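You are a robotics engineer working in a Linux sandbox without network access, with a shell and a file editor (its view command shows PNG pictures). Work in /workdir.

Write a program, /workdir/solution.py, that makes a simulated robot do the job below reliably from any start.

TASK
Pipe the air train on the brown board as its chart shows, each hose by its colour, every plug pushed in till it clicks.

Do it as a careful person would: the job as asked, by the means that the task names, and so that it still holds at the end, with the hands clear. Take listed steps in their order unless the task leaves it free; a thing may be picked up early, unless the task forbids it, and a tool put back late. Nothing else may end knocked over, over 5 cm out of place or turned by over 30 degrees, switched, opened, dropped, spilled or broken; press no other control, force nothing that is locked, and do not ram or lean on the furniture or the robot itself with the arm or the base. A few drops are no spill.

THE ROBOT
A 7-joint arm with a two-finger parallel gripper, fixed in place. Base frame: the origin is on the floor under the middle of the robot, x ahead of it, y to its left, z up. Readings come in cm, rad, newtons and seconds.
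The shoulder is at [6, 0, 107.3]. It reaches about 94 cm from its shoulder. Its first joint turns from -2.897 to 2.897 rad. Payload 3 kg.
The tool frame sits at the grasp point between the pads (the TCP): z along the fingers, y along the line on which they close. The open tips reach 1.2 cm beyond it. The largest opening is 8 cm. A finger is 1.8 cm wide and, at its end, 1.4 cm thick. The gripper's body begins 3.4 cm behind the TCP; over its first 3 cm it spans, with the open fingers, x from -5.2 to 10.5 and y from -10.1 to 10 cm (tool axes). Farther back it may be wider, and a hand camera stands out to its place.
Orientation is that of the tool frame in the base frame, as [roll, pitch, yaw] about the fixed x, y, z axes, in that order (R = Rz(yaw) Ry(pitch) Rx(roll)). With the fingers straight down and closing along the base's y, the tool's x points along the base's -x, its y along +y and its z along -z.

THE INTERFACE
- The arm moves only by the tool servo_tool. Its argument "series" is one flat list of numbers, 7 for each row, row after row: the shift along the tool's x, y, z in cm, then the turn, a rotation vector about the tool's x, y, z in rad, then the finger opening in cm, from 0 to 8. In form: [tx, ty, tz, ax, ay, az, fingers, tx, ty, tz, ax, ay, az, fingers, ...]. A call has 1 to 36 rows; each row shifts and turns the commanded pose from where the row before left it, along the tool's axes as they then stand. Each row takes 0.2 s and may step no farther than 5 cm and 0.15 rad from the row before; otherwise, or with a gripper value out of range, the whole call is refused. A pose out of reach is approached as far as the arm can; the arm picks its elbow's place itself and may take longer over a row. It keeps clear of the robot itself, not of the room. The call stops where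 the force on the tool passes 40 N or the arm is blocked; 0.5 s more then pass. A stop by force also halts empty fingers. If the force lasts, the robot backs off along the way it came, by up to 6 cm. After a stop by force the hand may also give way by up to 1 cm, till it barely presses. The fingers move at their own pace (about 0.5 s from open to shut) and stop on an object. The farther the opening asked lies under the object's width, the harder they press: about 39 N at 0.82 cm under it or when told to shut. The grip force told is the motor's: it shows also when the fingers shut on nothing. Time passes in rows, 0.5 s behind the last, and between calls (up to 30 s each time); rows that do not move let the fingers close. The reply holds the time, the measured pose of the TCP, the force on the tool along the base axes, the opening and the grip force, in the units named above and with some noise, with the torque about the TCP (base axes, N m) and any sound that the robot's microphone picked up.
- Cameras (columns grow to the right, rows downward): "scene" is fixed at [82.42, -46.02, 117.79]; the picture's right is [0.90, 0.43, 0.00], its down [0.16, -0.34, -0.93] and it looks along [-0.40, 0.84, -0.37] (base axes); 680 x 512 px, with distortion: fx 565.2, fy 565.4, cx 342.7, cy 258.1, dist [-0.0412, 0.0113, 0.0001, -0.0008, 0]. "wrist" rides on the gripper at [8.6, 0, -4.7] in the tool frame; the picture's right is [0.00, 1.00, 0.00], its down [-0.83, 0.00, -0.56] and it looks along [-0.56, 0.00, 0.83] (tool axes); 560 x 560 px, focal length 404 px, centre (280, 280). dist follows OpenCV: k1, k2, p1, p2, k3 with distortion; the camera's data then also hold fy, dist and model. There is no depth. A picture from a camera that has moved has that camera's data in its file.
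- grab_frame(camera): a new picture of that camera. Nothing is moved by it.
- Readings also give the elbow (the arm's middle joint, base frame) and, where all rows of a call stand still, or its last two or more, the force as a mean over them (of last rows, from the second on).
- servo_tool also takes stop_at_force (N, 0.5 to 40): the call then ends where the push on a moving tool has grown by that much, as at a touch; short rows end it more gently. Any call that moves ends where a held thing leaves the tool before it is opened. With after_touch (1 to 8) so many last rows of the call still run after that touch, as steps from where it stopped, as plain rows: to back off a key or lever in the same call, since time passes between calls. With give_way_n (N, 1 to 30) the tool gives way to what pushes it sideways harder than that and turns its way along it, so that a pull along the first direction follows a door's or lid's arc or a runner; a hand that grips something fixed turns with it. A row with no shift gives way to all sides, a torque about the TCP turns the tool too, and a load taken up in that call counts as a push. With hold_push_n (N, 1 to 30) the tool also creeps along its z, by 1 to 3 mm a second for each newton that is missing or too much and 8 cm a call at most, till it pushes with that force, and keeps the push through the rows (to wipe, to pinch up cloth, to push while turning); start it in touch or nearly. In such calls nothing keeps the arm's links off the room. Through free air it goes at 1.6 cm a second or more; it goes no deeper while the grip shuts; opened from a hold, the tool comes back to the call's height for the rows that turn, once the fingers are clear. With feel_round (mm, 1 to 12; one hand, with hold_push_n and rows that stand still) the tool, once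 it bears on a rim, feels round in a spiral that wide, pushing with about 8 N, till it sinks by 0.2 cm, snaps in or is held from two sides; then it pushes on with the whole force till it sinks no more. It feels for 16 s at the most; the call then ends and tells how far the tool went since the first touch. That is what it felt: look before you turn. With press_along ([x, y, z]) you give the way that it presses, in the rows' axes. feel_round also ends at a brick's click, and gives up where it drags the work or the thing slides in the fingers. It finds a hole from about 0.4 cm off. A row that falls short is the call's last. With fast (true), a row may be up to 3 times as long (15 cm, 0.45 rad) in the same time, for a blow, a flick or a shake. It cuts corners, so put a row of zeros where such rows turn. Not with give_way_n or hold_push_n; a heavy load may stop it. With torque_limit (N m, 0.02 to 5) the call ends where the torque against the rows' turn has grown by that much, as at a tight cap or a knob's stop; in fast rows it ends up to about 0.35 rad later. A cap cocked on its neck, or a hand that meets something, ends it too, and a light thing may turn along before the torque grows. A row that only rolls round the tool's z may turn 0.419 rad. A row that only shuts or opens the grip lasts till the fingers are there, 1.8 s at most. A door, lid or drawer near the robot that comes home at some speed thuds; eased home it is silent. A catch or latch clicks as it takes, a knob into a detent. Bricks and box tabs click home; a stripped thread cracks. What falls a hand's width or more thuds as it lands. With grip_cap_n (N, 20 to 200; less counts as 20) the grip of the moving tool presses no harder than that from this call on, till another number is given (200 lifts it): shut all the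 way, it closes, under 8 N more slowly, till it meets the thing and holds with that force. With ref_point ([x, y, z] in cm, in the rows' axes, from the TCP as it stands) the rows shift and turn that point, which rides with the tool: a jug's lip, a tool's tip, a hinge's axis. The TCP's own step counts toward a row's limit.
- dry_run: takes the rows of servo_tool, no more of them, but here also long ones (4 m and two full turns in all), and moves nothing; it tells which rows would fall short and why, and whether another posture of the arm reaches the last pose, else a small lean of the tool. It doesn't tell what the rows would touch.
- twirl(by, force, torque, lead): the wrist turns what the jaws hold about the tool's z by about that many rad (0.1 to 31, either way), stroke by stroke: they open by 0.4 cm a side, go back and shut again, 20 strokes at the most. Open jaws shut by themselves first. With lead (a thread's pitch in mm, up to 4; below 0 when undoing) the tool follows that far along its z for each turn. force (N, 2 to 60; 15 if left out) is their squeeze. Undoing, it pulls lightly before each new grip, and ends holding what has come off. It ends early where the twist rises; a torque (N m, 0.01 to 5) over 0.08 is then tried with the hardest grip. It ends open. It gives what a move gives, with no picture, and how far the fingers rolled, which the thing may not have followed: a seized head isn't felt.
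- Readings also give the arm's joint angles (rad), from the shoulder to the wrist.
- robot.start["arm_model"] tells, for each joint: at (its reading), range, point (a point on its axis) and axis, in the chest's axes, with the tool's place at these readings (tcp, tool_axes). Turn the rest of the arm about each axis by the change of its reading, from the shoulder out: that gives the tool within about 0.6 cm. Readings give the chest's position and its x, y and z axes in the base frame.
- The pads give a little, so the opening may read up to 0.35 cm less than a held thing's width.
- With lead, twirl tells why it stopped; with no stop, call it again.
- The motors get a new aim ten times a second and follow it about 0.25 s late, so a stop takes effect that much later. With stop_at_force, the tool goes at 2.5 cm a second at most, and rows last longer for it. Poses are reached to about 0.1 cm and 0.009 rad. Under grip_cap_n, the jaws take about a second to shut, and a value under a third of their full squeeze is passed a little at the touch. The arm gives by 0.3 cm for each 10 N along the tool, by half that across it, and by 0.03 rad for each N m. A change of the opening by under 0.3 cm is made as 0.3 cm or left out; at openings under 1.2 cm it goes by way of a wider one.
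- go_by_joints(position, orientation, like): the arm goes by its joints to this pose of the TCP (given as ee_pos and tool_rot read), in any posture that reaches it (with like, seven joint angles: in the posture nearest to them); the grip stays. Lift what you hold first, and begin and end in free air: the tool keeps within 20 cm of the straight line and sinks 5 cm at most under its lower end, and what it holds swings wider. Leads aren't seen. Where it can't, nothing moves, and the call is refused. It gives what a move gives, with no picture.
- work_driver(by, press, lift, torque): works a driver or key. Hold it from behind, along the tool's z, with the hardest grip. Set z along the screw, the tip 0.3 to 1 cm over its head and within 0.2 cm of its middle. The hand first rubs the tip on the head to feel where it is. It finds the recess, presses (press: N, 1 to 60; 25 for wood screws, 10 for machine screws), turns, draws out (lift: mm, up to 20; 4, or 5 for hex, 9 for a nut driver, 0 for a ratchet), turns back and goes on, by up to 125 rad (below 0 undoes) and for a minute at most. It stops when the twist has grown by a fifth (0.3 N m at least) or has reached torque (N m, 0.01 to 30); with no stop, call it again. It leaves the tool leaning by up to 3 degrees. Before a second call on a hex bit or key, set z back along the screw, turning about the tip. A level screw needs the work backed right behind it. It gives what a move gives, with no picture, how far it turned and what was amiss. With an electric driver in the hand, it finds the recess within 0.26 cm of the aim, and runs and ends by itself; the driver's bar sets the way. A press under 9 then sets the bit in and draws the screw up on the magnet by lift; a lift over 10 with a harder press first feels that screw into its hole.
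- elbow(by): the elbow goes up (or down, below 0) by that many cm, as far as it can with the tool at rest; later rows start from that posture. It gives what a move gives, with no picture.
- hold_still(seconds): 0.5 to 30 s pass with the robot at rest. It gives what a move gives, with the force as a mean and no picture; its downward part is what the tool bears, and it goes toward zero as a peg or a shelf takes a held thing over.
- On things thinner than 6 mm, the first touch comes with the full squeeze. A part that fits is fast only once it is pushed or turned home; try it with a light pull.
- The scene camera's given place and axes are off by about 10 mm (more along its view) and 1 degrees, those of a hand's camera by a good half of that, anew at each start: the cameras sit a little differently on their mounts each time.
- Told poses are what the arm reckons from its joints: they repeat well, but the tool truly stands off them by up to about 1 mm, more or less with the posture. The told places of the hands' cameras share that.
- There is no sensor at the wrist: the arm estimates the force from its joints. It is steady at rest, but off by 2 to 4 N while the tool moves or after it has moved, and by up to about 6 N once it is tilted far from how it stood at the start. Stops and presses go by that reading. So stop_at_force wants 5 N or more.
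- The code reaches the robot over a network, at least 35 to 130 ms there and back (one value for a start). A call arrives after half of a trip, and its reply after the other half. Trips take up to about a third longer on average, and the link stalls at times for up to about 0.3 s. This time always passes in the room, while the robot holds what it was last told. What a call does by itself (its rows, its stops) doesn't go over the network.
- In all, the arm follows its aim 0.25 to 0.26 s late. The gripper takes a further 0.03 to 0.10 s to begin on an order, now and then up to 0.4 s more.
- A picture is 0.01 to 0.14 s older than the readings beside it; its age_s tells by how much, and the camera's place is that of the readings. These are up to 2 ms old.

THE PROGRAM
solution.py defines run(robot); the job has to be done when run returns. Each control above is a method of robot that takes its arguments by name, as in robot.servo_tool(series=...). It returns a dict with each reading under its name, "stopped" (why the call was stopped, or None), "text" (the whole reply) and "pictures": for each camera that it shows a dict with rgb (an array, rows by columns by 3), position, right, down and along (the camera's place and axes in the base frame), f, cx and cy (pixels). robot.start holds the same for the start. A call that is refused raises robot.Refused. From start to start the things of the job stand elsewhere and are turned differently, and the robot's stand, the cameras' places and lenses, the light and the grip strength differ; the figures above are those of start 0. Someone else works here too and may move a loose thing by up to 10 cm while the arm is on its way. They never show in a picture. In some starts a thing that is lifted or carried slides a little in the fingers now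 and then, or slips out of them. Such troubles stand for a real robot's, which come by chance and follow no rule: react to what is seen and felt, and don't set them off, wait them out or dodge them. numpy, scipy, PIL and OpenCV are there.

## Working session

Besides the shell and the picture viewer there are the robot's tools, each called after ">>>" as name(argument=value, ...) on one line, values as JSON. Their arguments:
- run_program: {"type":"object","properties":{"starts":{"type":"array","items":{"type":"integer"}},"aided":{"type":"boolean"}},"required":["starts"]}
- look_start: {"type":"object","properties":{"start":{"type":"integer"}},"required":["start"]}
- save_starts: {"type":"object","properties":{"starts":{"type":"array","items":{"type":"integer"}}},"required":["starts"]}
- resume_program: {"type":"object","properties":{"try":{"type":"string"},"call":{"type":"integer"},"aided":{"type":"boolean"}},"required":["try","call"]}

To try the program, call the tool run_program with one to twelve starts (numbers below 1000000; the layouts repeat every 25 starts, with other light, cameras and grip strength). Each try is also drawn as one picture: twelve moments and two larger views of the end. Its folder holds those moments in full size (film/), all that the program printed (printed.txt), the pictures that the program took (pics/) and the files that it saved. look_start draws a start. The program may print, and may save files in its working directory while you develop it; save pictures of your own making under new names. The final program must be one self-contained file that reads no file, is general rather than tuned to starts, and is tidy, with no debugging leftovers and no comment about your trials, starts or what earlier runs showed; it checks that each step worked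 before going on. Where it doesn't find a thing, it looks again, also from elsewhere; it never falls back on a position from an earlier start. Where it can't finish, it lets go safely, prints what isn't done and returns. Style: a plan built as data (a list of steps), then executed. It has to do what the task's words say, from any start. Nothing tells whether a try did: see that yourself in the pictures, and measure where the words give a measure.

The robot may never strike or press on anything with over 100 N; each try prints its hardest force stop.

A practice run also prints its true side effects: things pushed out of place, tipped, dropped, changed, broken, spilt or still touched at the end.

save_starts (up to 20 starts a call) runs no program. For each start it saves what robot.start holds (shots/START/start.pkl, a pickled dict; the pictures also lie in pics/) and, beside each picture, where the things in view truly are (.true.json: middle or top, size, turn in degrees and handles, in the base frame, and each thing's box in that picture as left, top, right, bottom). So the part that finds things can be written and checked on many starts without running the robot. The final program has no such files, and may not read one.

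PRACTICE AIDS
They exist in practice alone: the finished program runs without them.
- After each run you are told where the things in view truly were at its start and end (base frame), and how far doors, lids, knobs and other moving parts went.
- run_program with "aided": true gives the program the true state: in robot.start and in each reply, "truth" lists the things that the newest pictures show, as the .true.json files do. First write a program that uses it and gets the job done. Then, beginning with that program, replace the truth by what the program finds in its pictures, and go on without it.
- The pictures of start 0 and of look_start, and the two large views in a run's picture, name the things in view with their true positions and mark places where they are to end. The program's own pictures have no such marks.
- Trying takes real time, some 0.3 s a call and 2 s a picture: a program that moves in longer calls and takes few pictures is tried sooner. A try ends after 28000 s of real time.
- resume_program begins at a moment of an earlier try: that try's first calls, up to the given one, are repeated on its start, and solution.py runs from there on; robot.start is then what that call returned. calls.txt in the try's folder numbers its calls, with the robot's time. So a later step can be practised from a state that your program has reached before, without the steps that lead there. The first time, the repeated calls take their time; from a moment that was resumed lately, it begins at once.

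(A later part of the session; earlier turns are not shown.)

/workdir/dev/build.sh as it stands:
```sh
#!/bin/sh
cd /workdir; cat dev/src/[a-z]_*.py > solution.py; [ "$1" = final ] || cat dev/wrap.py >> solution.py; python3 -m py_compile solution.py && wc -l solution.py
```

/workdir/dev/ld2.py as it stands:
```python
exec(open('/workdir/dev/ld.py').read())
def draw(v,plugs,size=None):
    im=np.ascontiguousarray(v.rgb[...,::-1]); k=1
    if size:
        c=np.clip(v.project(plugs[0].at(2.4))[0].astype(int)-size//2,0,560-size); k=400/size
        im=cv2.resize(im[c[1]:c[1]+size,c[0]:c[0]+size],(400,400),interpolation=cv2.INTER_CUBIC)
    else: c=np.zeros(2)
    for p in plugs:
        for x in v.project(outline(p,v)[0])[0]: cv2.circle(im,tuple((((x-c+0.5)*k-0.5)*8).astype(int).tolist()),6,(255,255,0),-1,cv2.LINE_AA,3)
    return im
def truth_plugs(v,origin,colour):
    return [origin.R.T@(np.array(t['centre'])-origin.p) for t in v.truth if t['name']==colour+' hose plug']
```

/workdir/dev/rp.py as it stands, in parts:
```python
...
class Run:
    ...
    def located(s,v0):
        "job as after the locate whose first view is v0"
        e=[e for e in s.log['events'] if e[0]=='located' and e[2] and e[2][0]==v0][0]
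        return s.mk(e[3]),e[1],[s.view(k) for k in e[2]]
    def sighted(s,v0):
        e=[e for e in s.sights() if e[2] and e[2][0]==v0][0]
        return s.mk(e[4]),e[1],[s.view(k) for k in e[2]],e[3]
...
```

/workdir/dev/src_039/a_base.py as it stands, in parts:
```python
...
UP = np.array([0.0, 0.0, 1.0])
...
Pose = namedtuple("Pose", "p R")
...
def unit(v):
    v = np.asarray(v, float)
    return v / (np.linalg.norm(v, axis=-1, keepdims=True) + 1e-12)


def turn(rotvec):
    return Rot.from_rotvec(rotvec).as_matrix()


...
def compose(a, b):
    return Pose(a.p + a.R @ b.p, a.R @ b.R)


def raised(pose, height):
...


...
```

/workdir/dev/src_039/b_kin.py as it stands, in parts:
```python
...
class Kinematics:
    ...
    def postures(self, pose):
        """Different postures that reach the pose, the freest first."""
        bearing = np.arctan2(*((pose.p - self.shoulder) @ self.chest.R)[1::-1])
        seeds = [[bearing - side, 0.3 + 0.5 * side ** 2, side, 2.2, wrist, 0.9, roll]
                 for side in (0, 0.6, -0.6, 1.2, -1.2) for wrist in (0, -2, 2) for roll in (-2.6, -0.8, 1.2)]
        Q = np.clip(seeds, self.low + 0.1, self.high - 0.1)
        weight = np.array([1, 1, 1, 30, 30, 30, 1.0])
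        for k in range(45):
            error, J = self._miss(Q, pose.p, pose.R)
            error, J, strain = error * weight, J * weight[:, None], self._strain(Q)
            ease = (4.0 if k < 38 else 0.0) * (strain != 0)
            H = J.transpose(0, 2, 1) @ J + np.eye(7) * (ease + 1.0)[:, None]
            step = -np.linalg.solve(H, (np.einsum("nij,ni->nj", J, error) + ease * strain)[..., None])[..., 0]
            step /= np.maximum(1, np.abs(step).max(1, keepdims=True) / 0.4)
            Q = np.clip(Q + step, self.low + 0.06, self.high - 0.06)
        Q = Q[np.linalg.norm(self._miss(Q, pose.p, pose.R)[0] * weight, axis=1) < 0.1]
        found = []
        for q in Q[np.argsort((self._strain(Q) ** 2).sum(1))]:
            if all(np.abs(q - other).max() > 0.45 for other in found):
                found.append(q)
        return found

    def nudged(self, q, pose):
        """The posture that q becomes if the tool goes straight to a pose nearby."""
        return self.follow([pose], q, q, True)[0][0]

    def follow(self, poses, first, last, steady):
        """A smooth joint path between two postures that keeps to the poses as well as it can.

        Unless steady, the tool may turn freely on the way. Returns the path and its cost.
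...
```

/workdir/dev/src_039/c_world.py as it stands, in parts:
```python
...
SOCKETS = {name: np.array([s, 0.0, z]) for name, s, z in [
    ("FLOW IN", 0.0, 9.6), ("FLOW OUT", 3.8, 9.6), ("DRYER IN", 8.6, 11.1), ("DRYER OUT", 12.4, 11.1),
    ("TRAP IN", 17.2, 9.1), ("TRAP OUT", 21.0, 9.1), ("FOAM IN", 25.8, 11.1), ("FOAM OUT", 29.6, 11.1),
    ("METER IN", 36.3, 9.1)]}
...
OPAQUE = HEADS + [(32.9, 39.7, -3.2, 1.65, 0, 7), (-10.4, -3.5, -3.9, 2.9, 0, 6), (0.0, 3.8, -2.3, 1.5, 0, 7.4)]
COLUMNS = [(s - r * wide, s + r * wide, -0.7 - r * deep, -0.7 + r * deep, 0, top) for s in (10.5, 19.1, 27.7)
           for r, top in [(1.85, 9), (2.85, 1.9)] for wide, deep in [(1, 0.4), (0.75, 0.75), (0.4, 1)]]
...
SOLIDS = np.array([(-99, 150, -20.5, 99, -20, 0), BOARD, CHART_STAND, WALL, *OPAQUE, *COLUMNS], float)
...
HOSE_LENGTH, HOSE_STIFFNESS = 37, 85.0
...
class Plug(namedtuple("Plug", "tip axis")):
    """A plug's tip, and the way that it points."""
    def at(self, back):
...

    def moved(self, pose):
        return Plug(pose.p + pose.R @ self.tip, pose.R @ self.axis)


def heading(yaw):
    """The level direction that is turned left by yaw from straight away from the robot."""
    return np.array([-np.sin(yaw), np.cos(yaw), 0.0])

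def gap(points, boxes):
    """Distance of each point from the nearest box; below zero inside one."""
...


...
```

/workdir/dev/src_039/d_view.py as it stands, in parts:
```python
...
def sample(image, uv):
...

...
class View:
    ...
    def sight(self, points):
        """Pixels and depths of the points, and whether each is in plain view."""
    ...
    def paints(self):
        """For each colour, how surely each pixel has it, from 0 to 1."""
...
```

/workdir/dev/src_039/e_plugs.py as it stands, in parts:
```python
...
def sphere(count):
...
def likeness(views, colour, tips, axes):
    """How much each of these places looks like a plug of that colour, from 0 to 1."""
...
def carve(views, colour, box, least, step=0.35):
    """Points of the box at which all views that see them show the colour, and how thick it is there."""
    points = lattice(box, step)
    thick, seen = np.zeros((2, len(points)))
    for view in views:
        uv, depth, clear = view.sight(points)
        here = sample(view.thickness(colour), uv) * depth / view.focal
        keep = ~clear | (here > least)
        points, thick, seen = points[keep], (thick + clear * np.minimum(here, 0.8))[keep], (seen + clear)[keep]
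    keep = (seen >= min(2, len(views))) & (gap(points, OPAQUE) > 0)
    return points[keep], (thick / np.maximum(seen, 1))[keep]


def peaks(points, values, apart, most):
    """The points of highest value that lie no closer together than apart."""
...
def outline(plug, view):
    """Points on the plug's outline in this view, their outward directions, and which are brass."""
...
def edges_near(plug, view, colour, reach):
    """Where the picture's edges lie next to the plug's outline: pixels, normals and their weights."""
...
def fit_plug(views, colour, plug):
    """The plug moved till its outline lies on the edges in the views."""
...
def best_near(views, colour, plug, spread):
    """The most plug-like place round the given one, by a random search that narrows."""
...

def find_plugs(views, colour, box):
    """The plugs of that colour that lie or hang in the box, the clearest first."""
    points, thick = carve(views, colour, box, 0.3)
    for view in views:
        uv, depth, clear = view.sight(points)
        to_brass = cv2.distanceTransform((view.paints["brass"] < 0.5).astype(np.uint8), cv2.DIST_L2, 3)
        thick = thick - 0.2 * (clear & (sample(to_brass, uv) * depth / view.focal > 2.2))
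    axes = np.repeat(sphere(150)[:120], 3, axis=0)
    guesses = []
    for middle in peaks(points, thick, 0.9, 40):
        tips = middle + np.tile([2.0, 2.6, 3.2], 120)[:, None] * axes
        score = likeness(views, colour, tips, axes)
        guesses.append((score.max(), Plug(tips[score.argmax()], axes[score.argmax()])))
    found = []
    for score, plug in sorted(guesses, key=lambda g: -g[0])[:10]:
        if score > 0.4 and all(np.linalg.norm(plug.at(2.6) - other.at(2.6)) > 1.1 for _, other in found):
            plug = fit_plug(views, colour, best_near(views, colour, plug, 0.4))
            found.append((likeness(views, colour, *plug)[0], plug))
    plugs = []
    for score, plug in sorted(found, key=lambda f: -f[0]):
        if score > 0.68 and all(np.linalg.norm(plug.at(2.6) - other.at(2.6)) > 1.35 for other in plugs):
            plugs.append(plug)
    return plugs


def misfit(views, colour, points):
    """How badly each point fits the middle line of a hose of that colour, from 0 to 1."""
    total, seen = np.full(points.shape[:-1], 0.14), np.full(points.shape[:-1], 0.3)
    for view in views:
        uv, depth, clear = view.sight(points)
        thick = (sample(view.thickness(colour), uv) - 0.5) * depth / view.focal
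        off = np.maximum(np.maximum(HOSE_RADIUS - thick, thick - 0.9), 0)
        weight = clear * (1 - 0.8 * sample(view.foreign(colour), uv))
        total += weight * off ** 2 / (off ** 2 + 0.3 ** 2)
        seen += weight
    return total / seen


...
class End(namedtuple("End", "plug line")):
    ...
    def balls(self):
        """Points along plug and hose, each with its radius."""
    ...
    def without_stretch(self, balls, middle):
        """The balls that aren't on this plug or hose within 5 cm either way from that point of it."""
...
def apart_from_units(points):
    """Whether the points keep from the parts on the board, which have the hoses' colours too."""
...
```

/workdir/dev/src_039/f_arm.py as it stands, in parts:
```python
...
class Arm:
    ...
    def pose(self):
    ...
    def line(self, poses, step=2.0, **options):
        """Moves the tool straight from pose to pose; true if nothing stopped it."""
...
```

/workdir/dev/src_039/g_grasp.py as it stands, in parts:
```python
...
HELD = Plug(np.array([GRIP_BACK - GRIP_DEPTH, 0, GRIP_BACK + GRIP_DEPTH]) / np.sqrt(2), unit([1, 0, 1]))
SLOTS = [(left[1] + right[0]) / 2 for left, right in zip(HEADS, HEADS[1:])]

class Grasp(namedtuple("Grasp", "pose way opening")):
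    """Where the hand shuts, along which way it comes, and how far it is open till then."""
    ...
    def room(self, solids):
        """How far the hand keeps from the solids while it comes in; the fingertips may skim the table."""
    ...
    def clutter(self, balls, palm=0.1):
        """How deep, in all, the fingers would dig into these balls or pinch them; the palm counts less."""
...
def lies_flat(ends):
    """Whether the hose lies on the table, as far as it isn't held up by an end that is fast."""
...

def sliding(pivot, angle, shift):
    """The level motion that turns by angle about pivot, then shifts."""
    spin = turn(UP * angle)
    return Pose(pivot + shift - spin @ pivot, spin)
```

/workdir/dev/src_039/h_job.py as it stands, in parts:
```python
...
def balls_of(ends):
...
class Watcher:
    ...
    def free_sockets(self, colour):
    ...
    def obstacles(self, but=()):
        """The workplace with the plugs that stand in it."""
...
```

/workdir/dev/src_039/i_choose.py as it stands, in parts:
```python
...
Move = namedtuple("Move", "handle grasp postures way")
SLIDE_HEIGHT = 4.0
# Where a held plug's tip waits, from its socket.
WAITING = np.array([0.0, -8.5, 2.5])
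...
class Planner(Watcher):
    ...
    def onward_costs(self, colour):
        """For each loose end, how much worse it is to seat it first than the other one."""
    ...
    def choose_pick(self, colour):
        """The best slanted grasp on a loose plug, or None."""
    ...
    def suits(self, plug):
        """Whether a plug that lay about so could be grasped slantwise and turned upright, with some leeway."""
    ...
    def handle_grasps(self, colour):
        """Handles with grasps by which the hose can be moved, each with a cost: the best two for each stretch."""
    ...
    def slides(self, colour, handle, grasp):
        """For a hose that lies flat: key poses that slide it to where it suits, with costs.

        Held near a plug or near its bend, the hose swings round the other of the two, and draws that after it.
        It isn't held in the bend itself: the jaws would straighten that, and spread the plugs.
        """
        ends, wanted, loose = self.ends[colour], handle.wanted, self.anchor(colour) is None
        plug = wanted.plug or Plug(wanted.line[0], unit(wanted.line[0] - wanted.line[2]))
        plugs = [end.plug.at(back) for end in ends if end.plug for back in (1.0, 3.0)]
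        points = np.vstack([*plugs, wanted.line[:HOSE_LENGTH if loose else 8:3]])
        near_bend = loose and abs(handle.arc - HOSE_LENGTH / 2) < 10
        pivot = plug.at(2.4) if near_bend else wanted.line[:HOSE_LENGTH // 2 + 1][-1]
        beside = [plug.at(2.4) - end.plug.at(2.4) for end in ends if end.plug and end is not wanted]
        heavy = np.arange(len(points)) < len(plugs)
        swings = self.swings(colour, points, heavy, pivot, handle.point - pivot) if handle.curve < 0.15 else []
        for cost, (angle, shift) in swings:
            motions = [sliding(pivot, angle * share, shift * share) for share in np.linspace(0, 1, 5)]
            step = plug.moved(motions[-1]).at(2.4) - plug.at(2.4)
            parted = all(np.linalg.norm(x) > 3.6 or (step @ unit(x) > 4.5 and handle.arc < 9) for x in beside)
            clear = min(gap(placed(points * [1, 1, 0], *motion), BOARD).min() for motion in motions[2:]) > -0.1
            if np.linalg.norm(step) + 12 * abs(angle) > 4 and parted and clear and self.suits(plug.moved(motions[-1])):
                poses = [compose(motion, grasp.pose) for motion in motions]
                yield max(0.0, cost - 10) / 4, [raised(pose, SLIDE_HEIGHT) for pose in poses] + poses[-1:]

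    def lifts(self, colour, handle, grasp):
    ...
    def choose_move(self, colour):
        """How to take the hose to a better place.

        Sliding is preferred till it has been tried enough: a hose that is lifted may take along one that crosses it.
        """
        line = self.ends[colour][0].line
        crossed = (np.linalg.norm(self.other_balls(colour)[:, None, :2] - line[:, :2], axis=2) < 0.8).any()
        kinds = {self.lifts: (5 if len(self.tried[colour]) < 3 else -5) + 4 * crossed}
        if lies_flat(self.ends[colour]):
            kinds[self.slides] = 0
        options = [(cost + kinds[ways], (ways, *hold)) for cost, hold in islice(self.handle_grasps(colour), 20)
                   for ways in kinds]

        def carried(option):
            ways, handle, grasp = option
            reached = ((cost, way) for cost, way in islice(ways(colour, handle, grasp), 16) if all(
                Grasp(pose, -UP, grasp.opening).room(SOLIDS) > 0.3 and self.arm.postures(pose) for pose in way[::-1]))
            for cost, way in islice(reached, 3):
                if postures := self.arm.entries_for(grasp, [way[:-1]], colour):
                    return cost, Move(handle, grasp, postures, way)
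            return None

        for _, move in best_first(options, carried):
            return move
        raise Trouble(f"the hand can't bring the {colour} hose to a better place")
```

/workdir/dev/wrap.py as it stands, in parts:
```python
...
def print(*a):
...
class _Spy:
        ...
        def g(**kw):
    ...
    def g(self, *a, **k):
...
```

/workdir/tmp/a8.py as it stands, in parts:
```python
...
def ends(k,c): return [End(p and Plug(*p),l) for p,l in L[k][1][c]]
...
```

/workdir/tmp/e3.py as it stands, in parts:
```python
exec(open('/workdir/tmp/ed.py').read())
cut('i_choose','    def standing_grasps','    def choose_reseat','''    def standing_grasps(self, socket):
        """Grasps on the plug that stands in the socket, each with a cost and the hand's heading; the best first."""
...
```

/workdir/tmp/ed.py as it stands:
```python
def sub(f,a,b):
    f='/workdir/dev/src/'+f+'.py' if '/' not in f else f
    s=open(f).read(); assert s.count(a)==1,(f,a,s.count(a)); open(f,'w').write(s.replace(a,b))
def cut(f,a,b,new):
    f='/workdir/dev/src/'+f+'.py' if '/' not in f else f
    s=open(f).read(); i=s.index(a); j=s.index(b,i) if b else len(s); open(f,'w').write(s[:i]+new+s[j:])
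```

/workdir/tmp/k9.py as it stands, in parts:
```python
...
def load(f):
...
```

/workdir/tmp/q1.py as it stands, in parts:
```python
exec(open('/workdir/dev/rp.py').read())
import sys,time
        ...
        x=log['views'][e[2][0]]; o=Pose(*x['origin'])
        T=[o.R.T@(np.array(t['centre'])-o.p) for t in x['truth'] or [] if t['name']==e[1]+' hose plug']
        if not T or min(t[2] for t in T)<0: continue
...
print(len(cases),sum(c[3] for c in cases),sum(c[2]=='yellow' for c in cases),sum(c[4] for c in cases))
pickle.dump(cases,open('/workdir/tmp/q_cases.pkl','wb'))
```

```bash
cd /workdir && cat > tmp/q2.py <<'E'
exec(open('/workdir/dev/rp.py').read())
import sys,time,random
cases=pickle.load(open('/workdir/tmp/q_cases.pkl','rb')); random.seed(1)
sel=[c for c in cases if c[3]]+random.sample([c for c in cases if not c[3] and c[2]=='yellow'],50)+random.sample([c for c in cases if not c[3] and c[2]!='yellow'],70)
out=[]
for run,v0,c,near,high in sorted(sel)[int(sys.argv[1])::2]:
    try: R=Run(run); j,c2,views,box=R.sighted(v0)
    except Exception as e: print(run,v0,'skip',e); continue
    o=views[0].origin; T=[o.R.T@(np.array(t['centre'])-o.p) for t in views[0].truth if t['name']==c+' hose plug']
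    t0=time.process_time(); old=find_plugs(views,c,box); t1=time.process_time()-t0
    points,thick=carve(views,c,box,0.3)
    k=gap(points,COLUMNS)>0; points,thick=points[k],thick[k]
    for view in views:
        uv,depth,clear=view.sight(points)
        to_brass=cv2.distanceTransform((view.paints["brass"]<0.5).astype(np.uint8),cv2.DIST_L2,3)
        thick=thick-0.2*(clear&(sample(to_brass,uv)*depth/view.focal>2.2))
    axes=np.repeat(sphere(150)[:120],3,axis=0); G=[]
    for middle in peaks(points,thick,0.9,40):
        tips=middle+np.tile([2.0,2.6,3.2],120)[:,None]*axes; s=likeness(views,c,tips,axes); G.append((s.max(),Plug(tips[s.argmax()],axes[s.argmax()])))
    C=[]
    for s,p in sorted(G,key=lambda g:-g[0])[:24]:
        if s<=0.4: continue
        q=fit_plug(views,c,best_near(views,c,p,0.4))
        W=[edges_near(q,v,c,0.05)[2] for v in views]; clear=[v.sight(outline(q,v)[0])[2] for v in views]
        C.append(dict(s=s,p=tuple(p),q=tuple(q),like=likeness(views,c,*q)[0],W=np.array(W),clear=np.array(clear)))
    out.append(dict(run=run,v0=v0,c=c,near=near,T=T,old=[tuple(p) for p in old],C=C,t=t1,solids=j.obstacles(),most=len(j.free_sockets(c))))
pickle.dump(out,open('/workdir/tmp/q2_%s.pkl'%sys.argv[1],'wb'))
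E
(OMP_NUM_THREADS=1 python tmp/q2.py 0 > tmp/q2_0.log 2>&1 &); time OMP_NUM_THREADS=1 python tmp/q2.py 1 > tmp/q2_1.log 2>&1; sleep 20; cat tmp/q2_?.log | tail; ls -la tmp/q2_*
```

```text
-rw-r--r-- 1 agent agent       0 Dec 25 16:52 tmp/q2_0.log
-rw-r--r-- 1 agent agent 2244424 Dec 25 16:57 tmp/q2_0.pkl
-rw-r--r-- 1 agent agent       0 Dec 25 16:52 tmp/q2_1.log
-rw-r--r-- 1 agent agent 2433026 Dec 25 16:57 tmp/q2_1.pkl
real	5m0.815s
user	4m54.009s
sys	0m3.358s
```

```bash
cd /workdir && cat > tmp/q3.py <<'E'
exec(open('/workdir/dev/rp.py').read())
np.set_printoptions(precision=2,suppress=True,linewidth=200)
D=sum((pickle.load(open('/workdir/tmp/q2_%d.pkl'%k,'rb')) for k in (0,1)),[])
print(len(D),np.mean([d['t'] for d in D]))
def err(p,T): return min(np.linalg.norm(Plug(*p).at(2.4)-t) for t in T)
def sup(c): 
    return (c['W'].sum()+1)/(c['clear'].sum()+4)
def ok(d,p):
    p=Plug(*p); return not(gap(p.at(2.6),d['solids'])<0.2 or p.axis[2]>0.7 or (d['c']=='black' and not apart_from_units(p.at(2.6))))
import collections
rows=collections.defaultdict(list)
for d in D:
    for c in d['C']:
        if c['like']>0.68 and ok(d,c['q']):
            e=err(c['q'],d['T']); rows[d['c'],'good' if e<0.55 else 'bad' if e>0.9 else 'mid'].append((c['like'],sup(c)))
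for k in sorted(rows):
    a=np.array(rows[k]); print(k,len(a),'like',np.percentile(a[:,0],[2,10,50,90,98]),'sup',np.percentile(a[:,1],[2,10,50,90,98]))
def evaluate(name,select,verbose=False):
    miss=false=0; es=[]
    for d in D:
        P=[p for p in select(d) if ok(d,p)][:d['most']]
        T=[t for t in d['T'] if min(np.linalg.norm(t[:2]-s[:2]) for s in SOCKETS.values())>0.6 or t[2]<9]
        m=sum(min([np.linalg.norm(Plug(*p).at(2.4)-t) for p in P],default=9)>0.75 for t in T); f=sum(err(p,d['T'])>0.75 for p in P)
        es+=[err(p,d['T']) for p in P if err(p,d['T'])<=0.75]
        miss+=m; false+=f
        if verbose and (m or f): print('  ',d['run'],d['v0'],d['c'],'miss',m,'false',f,np.array(d['T']).round(1).tolist(),[Plug(*p).at(2.4).round(1).tolist() for p in P])
    print(name,'miss',miss,'false',false,'err',np.mean(es).round(3),np.percentile(es,90).round(2))
def overlap(a,b):
    return np.linalg.norm(a.at(np.linspace(0.5,4.5,9))[:,None]-b.at(np.linspace(1.9,3.3,4)),axis=2).min()<LIM
def pick(d,n,key,dedup=0):
    C=[];
    for c in d['C']:
        if len(C)==n: break
        if dedup and any(np.linalg.norm(Plug(*c['p']).at(2.6)-Plug(*o['q']).at(2.6))<dedup and c['p'][1]@o['q'][1]>0.7 for o in C): continue
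        C.append(c)
    out=[]
    for c in sorted(C,key=key,reverse=True):
        p=Plug(*c['q'])
        if c['like']>0.68 and not any(overlap(p,o) or overlap(o,p) for o in out): out.append(p)
    return out
if __name__=='__main__':
    evaluate('old',lambda d:d['old'],True)
    for LIM in (0.6,0.8,1.0):
      for n,dd in ((10,0),(10,1.1),(14,1.1),(24,0)):
        for w in (0,0.3,1): evaluate('lim %.1f n%d dd%.1f w%.1f'%(LIM,n,dd,w),lambda d:pick(d,n,lambda c:c['like']+w*sup(c),dd))
E
python tmp/q3.py
```

```text
209 0.8812636612392333
('black', 'bad') 5 like [0.68 0.68 0.71 0.75 0.76] sup [0.13 0.14 0.29 0.31 0.32]
('black', 'good') 38 like [0.87 0.9  0.93 0.95 0.95] sup [0.71 0.79 0.85 0.89 0.92]
('blue', 'bad') 51 like [0.69 0.7  0.73 0.76 0.79] sup [0.33 0.35 0.4  0.53 0.59]
('blue', 'good') 1010 like [0.85 0.88 0.95 0.98 0.98] sup [0.71 0.83 0.94 0.97 0.98]
('blue', 'mid') 14 like [0.75 0.77 0.8  0.87 0.9 ] sup [0.39 0.4  0.53 0.82 0.85]
('green', 'bad') 4 like [0.68 0.68 0.72 0.76 0.76] sup [0.33 0.33 0.36 0.42 0.45]
('green', 'good') 294 like [0.89 0.93 0.97 0.98 0.98] sup [0.78 0.88 0.95 0.97 0.98]
('red', 'bad') 5 like [0.74 0.74 0.76 0.86 0.9 ] sup [0.33 0.34 0.37 0.61 0.73]
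('red', 'good') 244 like [0.8  0.87 0.95 0.98 0.98] sup [0.66 0.8  0.96 0.97 0.98]
('red', 'mid') 1 like [0.68 0.68 0.68 0.68 0.68] sup [0.36 0.36 0.36 0.36 0.36]
('yellow', 'bad') 287 like [0.69 0.7  0.75 0.87 0.89] sup [0.19 0.26 0.42 0.58 0.61]
('yellow', 'good') 567 like [0.86 0.9  0.98 0.98 0.98] sup [0.75 0.79 0.97 0.98 0.98]
('yellow', 'mid') 16 like [0.7  0.7  0.78 0.87 0.89] sup [0.28 0.34 0.46 0.65 0.72]
   030_start106 35 yellow miss 1 false 1 [[38.8, -12.1, 0.7], [38.8, -10.4, 0.7]] [[38.8, -10.5, 0.8], [38.6, -11.9, 1.8]]
   037_start206 45 yellow miss 2 false 0 [[13.5, -8.6, 17.8], [14.0, -19.0, 26.9]] []
   039_start206 35 yellow miss 1 false 1 [[38.5, -12.1, 0.6], [38.4, -10.3, 0.6]] [[38.6, -10.5, 0.8], [39.8, -12.7, 0.9]]
   039_start206 47 yellow miss 1 false 1 [[20.4, -16.4, 0.6], [22.0, -14.0, 0.8]] [[19.2, -15.9, 0.9], [20.6, -16.3, 0.8]]
   039_start307 75 blue miss 1 false 1 [[12.3, 0.0, 12.0], [13.5, 2.2, 11.8]] [[12.4, 1.3, 11.3]]
old miss 6 false 4 err 0.171 0.26
lim 0.6 n10 dd0.0 w0.0 miss 6 false 4 err 0.17 0.25
lim 0.6 n10 dd0.0 w0.3 miss 6 false 4 err 0.17 0.25
lim 0.6 n10 dd0.0 w1.0 miss 6 false 4 err 0.17 0.25
lim 0.6 n10 dd1.1 w0.0 miss 5 false 3 err 0.17 0.26
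lim 0.6 n10 dd1.1 w0.3 miss 5 false 3 err 0.17 0.26
lim 0.6 n10 dd1.1 w1.0 miss 5 false 3 err 0.17 0.26
lim 0.6 n14 dd1.1 w0.0 miss 5 false 4 err 0.17 0.26
lim 0.6 n14 dd1.1 w0.3 miss 5 false 3 err 0.171 0.26
lim 0.6 n14 dd1.1 w1.0 miss 5 false 3 err 0.17 0.26
lim 0.6 n24 dd0.0 w0.0 miss 3 false 1 err 0.171 0.25
lim 0.6 n24 dd0.0 w0.3 miss 3 false 1 err 0.171 0.26
lim 0.6 n24 dd0.0 w1.0 miss 3 false 1 err 0.171 0.26
lim 0.8 n10 dd0.0 w0.0 miss 6 false 4 err 0.17 0.25
lim 0.8 n10 dd0.0 w0.3 miss 6 false 4 err 0.17 0.25
lim 0.8 n10 dd0.0 w1.0 miss 6 false 4 err 0.17 0.25
lim 0.8 n10 dd1.1 w0.0 miss 5 false 3 err 0.17 0.26
lim 0.8 n10 dd1.1 w0.3 miss 5 false 3 err 0.17 0.26
lim 0.8 n10 dd1.1 w1.0 miss 5 false 3 err 0.17 0.26
lim 0.8 n14 dd1.1 w0.0 miss 5 false 4 err 0.17 0.26
lim 0.8 n14 dd1.1 w0.3 miss 5 false 3 err 0.171 0.26
lim 0.8 n14 dd1.1 w1.0 miss 5 false 3 err 0.17 0.26
lim 0.8 n24 dd0.0 w0.0 miss 3 false 1 err 0.171 0.25
lim 0.8 n24 dd0.0 w0.3 miss 3 false 1 err 0.171 0.26
lim 0.8 n24 dd0.0 w1.0 miss 3 false 1 err 0.171 0.26
lim 1.0 n10 dd0.0 w0.0 miss 6 false 4 err 0.17 0.25
lim 1.0 n10 dd0.0 w0.3 miss 6 false 4 err 0.17 0.25
lim 1.0 n10 dd0.0 w1.0 miss 6 false 4 err 0.17 0.25
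lim 1.0 n10 dd1.1 w0.0 miss 5 false 3 err 0.17 0.26
lim 1.0 n10 dd1.1 w0.3 miss 5 false 3 err 0.17 0.26
lim 1.0 n10 dd1.1 w1.0 miss 5 false 3 err 0.17 0.26
lim 1.0 n14 dd1.1 w0.0 miss 5 false 4 err 0.17 0.26
lim 1.0 n14 dd1.1 w0.3 miss 5 false 3 err 0.171 0.26
lim 1.0 n14 dd1.1 w1.0 miss 5 false 3 err 0.17 0.26
lim 1.0 n24 dd0.0 w0.0 miss 3 false 1 err 0.171 0.25
lim 1.0 n24 dd0.0 w0.3 miss 3 false 1 err 0.171 0.26
lim 1.0 n24 dd0.0 w1.0 miss 3 false 1 err 0.171 0.26
```

```bash
cd /workdir && cat > tmp/q4.py <<'E'
__name__='x'
exec(open('/workdir/tmp/q3.py').read())
LIM=0.8
def pick2(d,n,thr,sure):
    F=[]; 
    for c in d['C'][:n]:
        if any(m>sure and np.linalg.norm(Plug(*c['p']).at(2.6)-o.at(2.6))<1.1 for m,o in F): continue
        F.append((c['like']+sup(c),Plug(*c['q'])))
    N.append(len(F)); out=[]
    for m,p in sorted(F,key=lambda f:-f[0]):
        if m>thr and not any(overlap(p,o) for o in out): out.append(p)
    return out
for n,thr,sure in ((24,1.2,1.7),(24,1.3,1.7),(24,1.4,1.7),(24,1.5,1.7),(24,1.3,0),(20,1.3,0),(16,1.3,0)):
    N=[]; evaluate('n%d thr%.1f sure%.1f'%(n,thr,sure),lambda d:pick2(d,n,thr,sure),thr==1.3 and sure>1); print('   refined',np.mean(N))
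best=[]
for d in D:
    for t in d['T']:
        m=[(c['like']+sup(c),c['like'],sup(c),k) for k,c in enumerate(d['C']) if np.linalg.norm(Plug(*c['q']).at(2.4)-t)<0.6]
        if m: best.append((*max(m)[:3],m[0][3],d['run'],d['v0'],d['c']))
for b in sorted(best)[:10]: print(np.array(b[:4]),b[4:])
for b in sorted(best,key=lambda b:-b[3])[:10]: print(np.array(b[:4]),b[4:])
E
python tmp/q4.py | tail -42; cat tmp/g3.py
```

```text
('red', 'good') 244 like [0.8  0.87 0.95 0.98 0.98] sup [0.66 0.8  0.96 0.97 0.98]
('red', 'mid') 1 like [0.68 0.68 0.68 0.68 0.68] sup [0.36 0.36 0.36 0.36 0.36]
('yellow', 'bad') 287 like [0.69 0.7  0.75 0.87 0.89] sup [0.19 0.26 0.42 0.58 0.61]
('yellow', 'good') 567 like [0.86 0.9  0.98 0.98 0.98] sup [0.75 0.79 0.97 0.98 0.98]
('yellow', 'mid') 16 like [0.7  0.7  0.78 0.87 0.89] sup [0.28 0.34 0.46 0.65 0.72]
n24 thr1.2 sure1.7 miss 3 false 0 err 0.17 0.26
   refined 12.966507177033494
   037_start206 45 yellow miss 2 false 0 [[13.5, -8.6, 17.8], [14.0, -19.0, 26.9]] []
   028_start56 64 green miss 1 false 0 [[36.2, -0.1, 10.0], [35.4, -6.2, 3.3]] []
   039_start307 75 blue miss 1 false 0 [[12.3, 0.0, 12.0], [13.5, 2.2, 11.8]] []
n24 thr1.3 sure1.7 miss 4 false 0 err 0.17 0.26
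   refined 12.966507177033494
n24 thr1.4 sure1.7 miss 5 false 0 err 0.17 0.26
   refined 12.966507177033494
n24 thr1.5 sure1.7 miss 5 false 0 err 0.17 0.26
   refined 12.966507177033494
n24 thr1.3 sure0.0 miss 5 false 1 err 0.17 0.25
   refined 10.23444976076555
n20 thr1.3 sure0.0 miss 6 false 2 err 0.169 0.25
   refined 9.038277511961722
n16 thr1.3 sure0.0 miss 6 false 2 err 0.17 0.25
   refined 7.502392344497608
[ 0.97  0.56  0.41 11.  ] ('039_start304', 38, 'yellow')
[1.15 0.58 0.57 0.  ] ('039_start307', 75, 'blue')
[1.2  0.66 0.54 2.  ] ('035_start46', 83, 'blue')
[1.24 0.75 0.49 1.  ] ('028_start56', 64, 'green')
[1.33 0.69 0.65 3.  ] ('035_start46', 83, 'blue')
[1.34 0.74 0.61 3.  ] ('039_start307', 70, 'blue')
[1.45 0.78 0.67 5.  ] ('037_start206', 70, 'yellow')
[1.46 0.76 0.71 2.  ] ('027_start10', 59, 'yellow')
[ 1.47  0.75  0.72 13.  ] ('037_start214', 80, 'blue')
[1.5  0.62 0.88 3.  ] ('039_start304', 80, 'blue')
[ 1.9   0.93  0.97 20.  ] ('030_start106', 35, 'yellow')
[ 1.85  0.91  0.94 14.  ] ('039_start206', 35, 'yellow')
[ 1.47  0.75  0.72 13.  ] ('037_start214', 80, 'blue')
[ 1.9   0.93  0.96 11.  ] ('039_start206', 39, 'yellow')
[ 0.97  0.56  0.41 11.  ] ('039_start304', 38, 'yellow')
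[1.55 0.78 0.77 9.  ] ('039_start219', 60, 'green')
[1.53 0.77 0.76 9.  ] ('039_start219', 56, 'green')
[1.56 0.79 0.78 8.  ] ('027_start32', 56, 'green')
[1.64 0.78 0.85 6.  ] ('027_start10', 24, 'red')
[1.62 0.79 0.83 6.  ] ('037_start214', 61, 'green')
# perception under degraded pictures: python tmp/g3.py BLUR GREY NOISE SAT run...
exec(open('/workdir/dev/rp.py').read()); exec(open('/workdir/tmp/old_rings.py').read())
import sys,time
np.set_printoptions(precision=2,suppress=True,linewidth=200)
blur,target,noise,sat=map(float,sys.argv[1:5]); rng=np.random.default_rng(0)
new_rings=find_rings
for run in sys.argv[5:]:
    R=Run(run); grey=np.median([white_of(R.view(k).rgb).mean() for k in range(9,17)]); g=target/grey if target else 1
    def view(k):
        v=R.view(k); x=v.rgb.astype(np.float32)
        if blur: x=cv2.GaussianBlur(x,(0,0),blur)
        m=x.mean(2,keepdims=True); x=m+(x-m)*sat
        v.rgb=np.clip(x*g+rng.normal(0,noise,x.shape),0,255).astype(np.uint8); return v
    find_rings=old_rings; m0,c0=calibrate([R.view(k) for k in range(1,9)]); find_rings=new_rings
    vs=[view(k) for k in range(1,9)]
    try:
        m,c=calibrate(vs); out='rings %d cal %.3f %.3f'%(sum(len(find_rings(v)) for v in vs),np.linalg.norm(c.p-c0.p),np.linalg.norm(m.p-m0.p))
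    except Exception as e: out='calib '+str(e)
    res=[]; seen=set()
    for e in R.sights():
        if not e[2] or e[2][0] in seen or len(e[2])>4: continue
        loc=[x for x in R.log['events'] if x[0]=='located' and x[2]==e[2] and x[1]==e[1]]
        if not loc: continue
        seen.add(e[2][0]); j=R.mk(e[4]); vs=[view(k) for k in e[2]]
        ends=find_ends(vs,e[1],e[3],j.obstacles(),len(j.free_sockets(e[1])))
        tr=sum([truth_plugs(v,v.origin,e[1]) for v in vs],[])
        errs=[min([np.linalg.norm(x.plug.at(2.4)-t) for t in tr],default=9) for x in ends]
        ok=len(ends)==len(j.free_sockets(e[1])) and max(errs)<0.4
        res.append('.' if ok else ' %s v%d %s '%(e[1],e[2][0],np.array(errs)))
        if len(res)>=13: break
    H=[]
    for e in R.log['events']:
        if e[0]=='held' and len(H)<24:
            v0,v=R.view(e[2]),view(e[2]); ex=Plug(*e[3]).moved(v.tool)
            (a,sa),(b,sb)=fit_held(v0,ex),fit_held(v,ex); l=likeness([v],e[1],*b)[0]
            H.append((np.linalg.norm(a.tip-b.tip),sb,l,sa))
    H=np.array(H)
    print(run,'g %.2f'%g,out,''.join(res),'| held shift max %.2f sharp min %.0f med %.0f (was %.0f) like min %.2f'%(H[:,0].max(),H[:,1].min(),np.median(H[:,1]),np.median(H[:,3]),H[:,2].min()),flush=True)
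```

```bash
cd /workdir && cat > tmp/e1.py <<'E'
exec(open('/workdir/tmp/ed.py').read())
sub('e_plugs','''gap(points, OPAQUE) > 0)
    return points[keep]''','''gap(points, OPAQUE + COLUMNS) > 0)
    return points[keep]''')
sub('e_plugs','''def find_plugs(views''','''def agreement(views, colour, plug):
    """How well a fitted plug's colours and its outline agree with the views, from 0 to 2."""
    shown = sum(edges_near(plug, view, colour, 0.05)[2].sum() for view in views)
    in_view = sum(view.sight(outline(plug, view)[0])[2].sum() for view in views)
    return likeness(views, colour, *plug)[0] + (shown + 1) / (in_view + 4)


def find_plugs(views''')
cut('e_plugs','''    found = []
    for score, plug in sorted(guesses''','''def misfit(''','''    found = []
    for score, plug in sorted(guesses, key=lambda g: -g[0])[:30]:
        if score > 0.4 and all(np.linalg.norm(plug.at(2.6) - other.at(2.6)) > 1.1 for fit, other in found if fit > 1.7):
            plug = fit_plug(views, colour, best_near(views, colour, plug, 0.4))
            found.append((agreement(views, colour, plug), plug))
    plugs = []
    for fit, plug in sorted(found, key=lambda f: -f[0]):
        if fit > 1.2 and not any(map(plug.overlaps, plugs)):
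            plugs.append(plug)
    return plugs


''')
sub('c_world','''        return Plug(pose.p + pose.R @ self.tip, pose.R @ self.axis)
''','''        return Plug(pose.p + pose.R @ self.tip, pose.R @ self.axis)

    def overlaps(self, other):
        spine, body = self.at(np.linspace(0.5, 4.5, 9)), other.at(np.linspace(1.9, 3.3, 4))
        return np.linalg.norm(spine[:, None] - body, axis=2).min() < 0.8
''')
sub('g_grasp','''def sliding(pivot, angle, shift):
    """The level motion that turns by angle about pivot, then shifts."""
    spin = turn(UP * angle)
    return Pose(pivot + shift - spin @ pivot, spin)
''','''def lie_together(ends):
    """Whether two plugs lie too close to each other for the fingers to go between them."""
    plugs = [end.plug.at(np.arange(7.0)) for end in ends if end.plug]
    return len(plugs) == 2 and np.linalg.norm(plugs[0][2:5, None] - plugs[1], axis=2).min() < 3.2


def sliding(pivot, angle, shift):
    """A level motion in five stages, which turns by angle about pivot and shifts."""
    spins = [(turn(UP * angle * share), share) for share in np.linspace(0, 1, 5)]
    return [Pose(pivot + shift * share - spin @ pivot, spin) for spin, share in spins]


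def slid(grasp, motions):
    """Key poses that take the grasp through these motions a little above the table, and down again."""
    poses = [compose(motion, grasp.pose) for motion in motions]
    return [raised(pose, SLIDE_HEIGHT) for pose in poses] + poses[-1:]
''')
sub('g_grasp','''SLOTS = [''','''SLIDE_HEIGHT = 4.0
SLOTS = [''')
sub('i_choose','''SLIDE_HEIGHT = 4.0
''','')
sub('i_choose','''            motions = [sliding(pivot, angle * share, shift * share) for share in np.linspace(0, 1, 5)]
''','''            motions = sliding(pivot, angle, shift)
''')
sub('i_choose','''                poses = [compose(motion, grasp.pose) for motion in motions]
                yield max(0.0, cost - 10) / 4, [raised(pose, SLIDE_HEIGHT) for pose in poses] + poses[-1:]
''','''                yield max(0.0, cost - 10) / 4, slid(grasp, motions)

    def spreads(self, colour, handle, grasp):
        """For a hose whose plugs lie together: key poses that swing the held leg away from the other, with costs.

        The farther from its plug the leg is held, the more the plug lags.
        """
        to_middle = HOSE_LENGTH / 2 - handle.arc
        held, other = sorted(self.ends[colour], key=lambda end: (end is handle.wanted) == (to_middle < 0))
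        pivot, points = held.line[:HOSE_LENGTH // 2][-1], np.vstack([held.plug.at(np.array([1, 3])), held.line[:12:3]])
        aside = unit(np.cross(UP, held.plug.axis))
        aside *= np.sign(aside @ (held.plug.at(2.4) - other.plug.at(2.4)))
        swings = self.swings(colour, points, np.arange(len(points)) < 2, pivot, handle.point - pivot)
        for cost, (angle, shift) in swings if abs(to_middle) > 6 else []:
            motions = sliding(pivot, angle, shift)
            moved = held.plug.moved(motions[-1])
            parted = (moved.at(2.4) - other.plug.at(2.4)) @ aside > 4.5 + max(0, 18 - abs(to_middle)) / 4
            if parted and np.linalg.norm(shift) < 4 and self.suits(moved if held is handle.wanted else other.plug):
                yield max(0.0, cost - 10) / 4, slid(grasp, motions)
''')
sub('i_choose','''            kinds[self.slides] = 0
''','''            kinds[self.slides] = 0
            if lie_together(self.ends[colour]):
                kinds[self.spreads] = -2
''')
E
python tmp/e1.py && dev/build.sh && cat > tmp/s7.py <<'E'
exec(open('/workdir/dev/rp.py').read())
import sys,time,re
np.set_printoptions(precision=1,suppress=True,linewidth=200)
cases=[('039_start206',35),('039_start206',39),('039_start206',43),('039_start206',47),('039_start206',199),('039_start206',203),('039_start206',207),('037_start206',35),('037_start206',103),('037_start206',107),('037_start206',111),('037_start219',49),('039_start219',67),('039_start303',49),('039_start304',45),('035_start22',67),('035_start24',59),('032_start21',77),('028_start29',22),('028_start56',79),('030_start107',67),('030_start108',45),('030_start108',63),('030_start114',80)]
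for run,v0 in cases[int(sys.argv[1])::2]:
    R=Run(run); j,c,vs=R.located(v0); t=time.time(); box=R.sighted(v0)[3]; j.sight(c,vs,box); t1=time.time()-t
    kind=[]
    for name in ('slides','spreads','lifts'):
        def mk(f,name):
            def g(*a):
                for cost,way in f(*a): kind.append((name,way)); yield cost,way
            return g
        setattr(j,name,mk(getattr(j,name),name))
    s=run[4:]+' %d %s '%(v0,c)+' '.join(str(e.plug.at(2.4)[:2]) for e in j.ends[c] if e.plug)+' %s tog %d '%(j.ends[c][0].plug.axis[:2],lie_together(j.ends[c]))
    p=j.choose_pick(c)
    if p: print(s,'PICK',p.plug.at(2.4),'%.0f %.0fs'%(t1,time.time()-t)); continue
    try: r=j.choose_move(c)
    except Trouble as e: print(s,e); continue
    end=min(j.ends[c],key=lambda end:np.linalg.norm(end.balls[:,:3]-r[0].point,axis=1).min())
    print(s,[n for n,w in kind if w is r[3]][0],'want',r[0].wanted.plug.at(2.4)[:2],'arc %.1f'%r[0].arc,r[0].point[:2],'clut %.2f'%r[1].clutter(end.without_stretch(balls_of(sum(j.ends.values(),[])),r[0].point)),'by',(r[3][-1].p-r[1].pose.p)[:2],'turn %.0f'%np.degrees(Rot.from_matrix(r[3][-1].R@r[1].pose.R.T).as_rotvec()[2]),'%.0f %.0fs'%(t1,time.time()-t),flush=True)
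E
(OMP_NUM_THREADS=1 python tmp/s7.py 0 > tmp/s7_0.log 2>&1 &); OMP_NUM_THREADS=1 python tmp/s7.py 1 > tmp/s7_1.log 2>&1; sleep 15; cat tmp/s7_?.log
```

```text
2063 solution.py
start206 35 yellow [ 38.6 -12.2] [ 38.6 -10.5] [-0.9  0.4] tog 1  spreads want [ 38.6 -12.2] arc 8.0 [ 46.6 -18.1] clut 0.00 by [-4.1 -0.9] turn 18 4 9s
start206 43 yellow [ 22.5 -14.1] [ 21.2 -12.9] [0.9 0.4] tog 1  lifts want [ 22.5 -14.1] arc 10.0 [ 10.5 -15.7] clut 0.00 by [-0.3  0.7] turn 7 4 10s
start206 199 blue [ 53.6 -13.3] [ 55.  -11.9] [ 0.8 -0.6] tog 1  spreads want [ 53.6 -13.3] arc 3.0 [49.5 -9.5] clut 0.05 by [-1.9 -1.8] turn -6 2 7s
start206 207 blue [42. -8.] [42.  -6.1] [-0.8 -0.6] tog 1  lifts want [42. -8.] arc 13.0 [55.8 -2.7] clut 0.00 by [ 2.  -6.3] turn -22 3 8s
start206 103 blue [ 53.5 -13.4] [ 54.7 -12.1] [ 0.8 -0.6] tog 1  spreads want [ 53.5 -13.4] arc 9.0 [46.9 -4.2] clut 0.02 by [-2.3 -1.7] turn -12 2 6s
start206 111 blue [ 43.7 -11.9] [42.8 -9.7] [-1.  -0.2] tog 1  lifts want [42.8 -9.7] arc 4.0 [ 49.2 -10.6] clut 0.00 by [-0.4 -4.4] turn -10 3 7s
start219 67 blue [46.2 -9.5] [45.4 -7.4] [-0.8 -0.6] tog 1  lifts want [46.2 -9.5] arc 4.0 [50.8 -5.5] clut 0.00 by [-17.   -9.5] turn -40 2 7s
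start304 45 green [ 63.3 -13.9] [ 65.3 -13.3] [ 0.3 -1. ] tog 1  spreads want [ 65.3 -13.3] arc -4.1 [ 66.4 -14.6] clut 0.00 by [3.1 1.3] turn 6 3 8s
start24 59 blue [45.4 -9.8] [43.4 -8.7] [ 0.2 -1. ] tog 1  slides want [45.4 -9.8] arc -4.1 [ 45.8 -11.5] clut 0.00 by [ 7.6 -4.6] turn 18 2 8s
start29 22 red [  4.3 -16. ] [  6.  -14.6] [ 1.  -0.3] tog 1  lifts want [  6.  -14.6] arc -4.1 [  7.5 -15.5] clut 0.00 by [33.2  0.5] turn -152 3 11s
start107 67 blue [49.1 -1.3] [50.7 -4. ] [-0.5 -0.8] tog 1  slides want [50.7 -4. ] arc 2.0 [53.5 -0.6] clut 0.00 by [-3.  -8.7] turn 6 2 6s
start108 63 blue [ 34.7 -16. ] [ 37.7 -16.7] [-0.5 -0.8] tog 1  spreads want [ 37.7 -16.7] arc 2.0 [ 40.4 -13.3] clut 0.00 by [17.   3.5] turn 78 1 6s
start206 39 yellow [ 38.6 -12.1] [ 38.7 -10.4] [-0.9  0.4] tog 1  spreads want [ 38.6 -12.1] arc 9.0 [ 47.1 -18.8] clut 0.00 by [-3.  -1.2] turn 18 3 8s
start206 47 yellow [ 22.1 -14. ] [ 20.6 -16.3] [0.9 0.4] tog 1  PICK [ 22.1 -14.    0.8] 4 6s
start206 203 blue [ 42.7 -10.2] [43.7 -8.2] [-0.9 -0.4] tog 1  spreads want [ 42.7 -10.2] arc -3.3 [ 41.8 -10.5] clut 0.00 by [ 0.8 -4.9] turn 12 3 7s
start206 35 yellow [ 40.  -11.4] [40.  -9.8] [-0.9  0.4] tog 1  spreads want [ 40.  -11.4] arc 8.0 [ 48.3 -16.8] clut 0.00 by [-4.1 -1. ] turn 18 3 8s
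start206 107 blue [ 43.3 -11.8] [ 42.8 -10.3] [-1.  -0.1] tog 1  lifts want [ 42.8 -10.3] arc 10.0 [54.7 -8.8] clut 0.00 by [ 0.1 -0.2] turn 4 2 9s
start219 49 green [ 23.  -15.9] [ 22.3 -13.3] [ 1. -0.] tog 1  slides want [ 23.  -15.9] arc 2.0 [ 18.4 -15.6] clut 0.00 by [14.  -1.5] turn 0 2 9s
start303 49 blue [ 47.8 -15.7] [ 50.7 -15.6] [ 0.4 -0.9] tog 1  spreads want [ 50.7 -15.6] arc 4.0 [48.8 -9.7] clut 0.00 by [10.5  4.1] turn 42 2 9s
start22 67 blue [43.3 -0.6] [45.7 -1.4] [ 0.1 -1. ] tog 1  slides want [45.7 -1.4] arc -4.1 [45.6 -3.1] clut 0.00 by [ 10.  -11.3] turn 18 2 7s
start21 77 blue [ 46.9 -14.3] [ 48.8 -15. ] [ 0.2 -1. ] tog 1  lifts want [ 48.8 -15. ] arc 4.0 [49.  -8.8] clut 0.00 by [-15.2  -6.2] turn -86 2 9s
start56 79 blue [ 43. -10.] [43.6 -8.3] [-0.9  0.5] tog 1  spreads want [ 43. -10.] arc 9.0 [ 53.8 -12.2] clut 0.00 by [-2.8 -2.1] turn 12 3 6s
start108 45 green [ 55.9 -12.7] [ 58.2 -12.4] [ 0.5 -0.8] tog 1  spreads want [ 58.2 -12.4] arc 3.0 [56.2 -7.4] clut 0.00 by [1.6 0.9] turn 12 2 5s
start114 80 blue [ 46.6 -12. ] [46.2 -9.2] [-0.7 -0.7] tog 1  spreads want [ 46.6 -12. ] arc -3.3 [ 45.9 -12.6] clut 0.00 by [ 2.4 -2. ] turn 12 3 6s
```

```bash
cd /workdir && cat > tmp/s8.py <<'E'
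exec(open('/workdir/dev/rp.py').read())
import sys,time,re
np.set_printoptions(precision=1,suppress=True,linewidth=200)
for run,v0 in [('039_start206',43),('037_start206',107),('037_start206',111),('039_start206',207)]:
    R=Run(run); j,c,vs=R.located(v0); box=R.sighted(v0)[3]; j.sight(c,vs,box)
    print(run,v0,'tried',len(j.tried[c]),'suits',[j.suits(e.plug) for e in j.ends[c]],j.onward_costs(c),'flat',lies_flat(j.ends[c]),j.ends[c][0].line[::4,:2].tolist().__repr__()[:0],j.ends[c][0].line[::5,:2].ravel())
    for cost,(h,g) in islice(j.handle_grasps(c),20):
        sp=next(j.spreads(c,h,g),None)
        print('   %.1f'%cost,'w',[e is h.wanted for e in j.ends[c]].index(True),'arc %.1f'%h.arc,sp and ('%.1f'%sp[0],(sp[1][-1].p-g.pose.p)[:2],[(round(Grasp(p,-UP,g.opening).room(SOLIDS),1),len(j.arm.postures(p))) for p in sp[1][-2:]]))
E
python tmp/s8.py
```

```text
039_start206 43 tried 3 suits [True, np.False_] [0. 2.] flat True  [ 20.3 -15.1  15.5 -16.1  10.5 -15.7   5.5 -15.4   3.1 -11.9   7.6 -11.2  12.1 -13.2  17.1 -13.6]
   4.4 w 0 arc 10.0 None
   4.4 w 0 arc 10.0 None
   5.6 w 0 arc 14.0 None
   5.6 w 0 arc 14.0 None
   7.0 w 0 arc 18.0 None
   7.0 w 0 arc 18.0 None
   7.4 w 1 arc 8.0 None
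   7.5 w 1 arc 7.0 None
   7.9 w 0 arc 29.0 ('0.0', array([-1.2,  2.3]), [(np.float64(-1.0), 7), (np.float64(-1.3), 7)])
   7.9 w 0 arc 29.0 ('0.0', array([-1.2,  2.3]), [(np.float64(-1.0), 5), (np.float64(-1.3), 5)])
   9.0 w 1 arc 17.0 None
   9.0 w 1 arc 18.0 None
   9.0 w 1 arc 21.0 None
   9.0 w 1 arc 22.0 None
   9.0 w 1 arc 25.0 None
   9.0 w 1 arc 26.0 None
   9.2 w 1 arc 11.0 None
   10.8 w 0 arc 25.0 None
   11.5 w 1 arc 12.0 None
   12.7 w 0 arc 22.0 None
037_start206 107 tried 2 suits [True, False] [18.9  0. ] flat True  [ 45.9 -11.3  50.8 -10.9  55.6 -12.2  60.5 -12.5  61.3  -8.8  56.4  -8.7  51.5  -8.6  46.5  -8.5]
   4.7 w 1 arc 10.0 None
   4.7 w 1 arc 10.0 None
   6.4 w 1 arc 14.0 None
   6.4 w 1 arc 14.0 None
   7.0 w 1 arc 18.0 None
   7.0 w 1 arc 18.0 None
   7.0 w 1 arc 22.0 None
   7.0 w 1 arc 22.0 None
   7.0 w 1 arc 26.0 None
   7.0 w 1 arc 26.0 None
   11.8 w 1 arc 30.0 None
   15.1 w 1 arc 30.0 None
   17.1 w 1 arc -4.1 None
   19.1 w 1 arc 5.0 None
   19.7 w 1 arc 4.0 None
   20.5 w 1 arc -4.1 None
   23.1 w 0 arc 8.0 ('0.0', array([ 1.4, -2.5]), [(2.0, 5), (2.0, 4)])
   23.1 w 0 arc 8.0 ('0.0', array([ 1.4, -2.5]), [(2.0, 4), (2.0, 4)])
   23.8 w 0 arc 12.0 None
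   23.8 w 0 arc 12.0 None
037_start206 111 tried 3 suits [True, True] [1.2 0. ] flat True  [ 46.3 -11.3  51.1 -10.2  56.   -9.5  60.9  -9.   60.   -5.3  55.3  -6.9  51.2  -9.7  46.5 -11.1]
   3.0 w 1 arc 4.0 ('0.0', array([0.8, 2.6]), [(2.0, 5), (2.0, 4)])
   3.0 w 1 arc 4.0 ('0.0', array([0.8, 2.6]), [(2.0, 4), (2.0, 4)])
   3.1 w 1 arc -3.3 ('0.0', array([1., 3.]), [(np.float64(0.4), 6), (np.float64(-1.2), 3)])
   3.4 w 0 arc 2.0 ('0.0', array([ 0.6, -1.9]), [(2.0, 5), (2.0, 4)])
   3.4 w 0 arc 2.0 ('0.0', array([ 0.6, -1.9]), [(2.0, 4), (2.0, 4)])
   3.9 w 1 arc -4.1 ('0.0', array([1.1, 3.1]), [(2.0, 5), (np.float64(-0.6), 5)])
   5.2 w 1 arc 13.0 None
   5.2 w 1 arc 13.0 None
   6.3 w 0 arc 12.0 ('0.0', array([ 0.5, -2.2]), [(2.0, 4), (2.0, 4)])
   6.3 w 0 arc 12.0 ('0.0', array([ 0.5, -2.2]), [(2.0, 4), (2.0, 4)])
   7.0 w 1 arc 17.0 None
   7.0 w 1 arc 17.0 None
   7.0 w 1 arc 21.0 None
   7.0 w 1 arc 21.0 None
   7.0 w 1 arc 25.0 None
   7.0 w 1 arc 25.0 None
   7.0 w 1 arc 32.0 ('0.0', array([ 1.7, -1.9]), [(2.0, 5), (2.0, 4)])
   7.0 w 1 arc 32.0 ('0.0', array([ 1.7, -1.9]), [(2.0, 3), (2.0, 3)])
   8.2 w 0 arc 16.0 None
   8.2 w 0 arc 16.0 None
039_start206 207 tried 3 suits [False, False] [0.  1.5] flat True  [43.7 -6.4 48.  -4.  53.  -3.4 57.7 -2.  60.7 -4.9 56.4 -6.6 51.5 -5.7 46.6 -5.1]
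   5.2 w 0 arc 13.0 None
   5.2 w 0 arc 13.0 None
   6.2 w 1 arc 10.0 None
   6.2 w 1 arc 10.0 None
   6.6 w 0 arc 2.0 None
   6.6 w 0 arc 2.0 None
   7.0 w 0 arc 17.0 None
   7.0 w 0 arc 17.0 None
   7.0 w 0 arc 21.0 None
   7.0 w 0 arc 21.0 None
   7.0 w 0 arc 25.0 None
   7.0 w 0 arc 25.0 None
   7.4 w 0 arc -4.1 None
   7.4 w 0 arc -4.1 None
   8.5 w 1 arc 14.0 None
   8.5 w 1 arc 14.0 None
   8.5 w 1 arc 18.0 None
   8.5 w 1 arc 18.0 None
   8.5 w 1 arc 22.0 None
   8.5 w 1 arc 22.0 None
```

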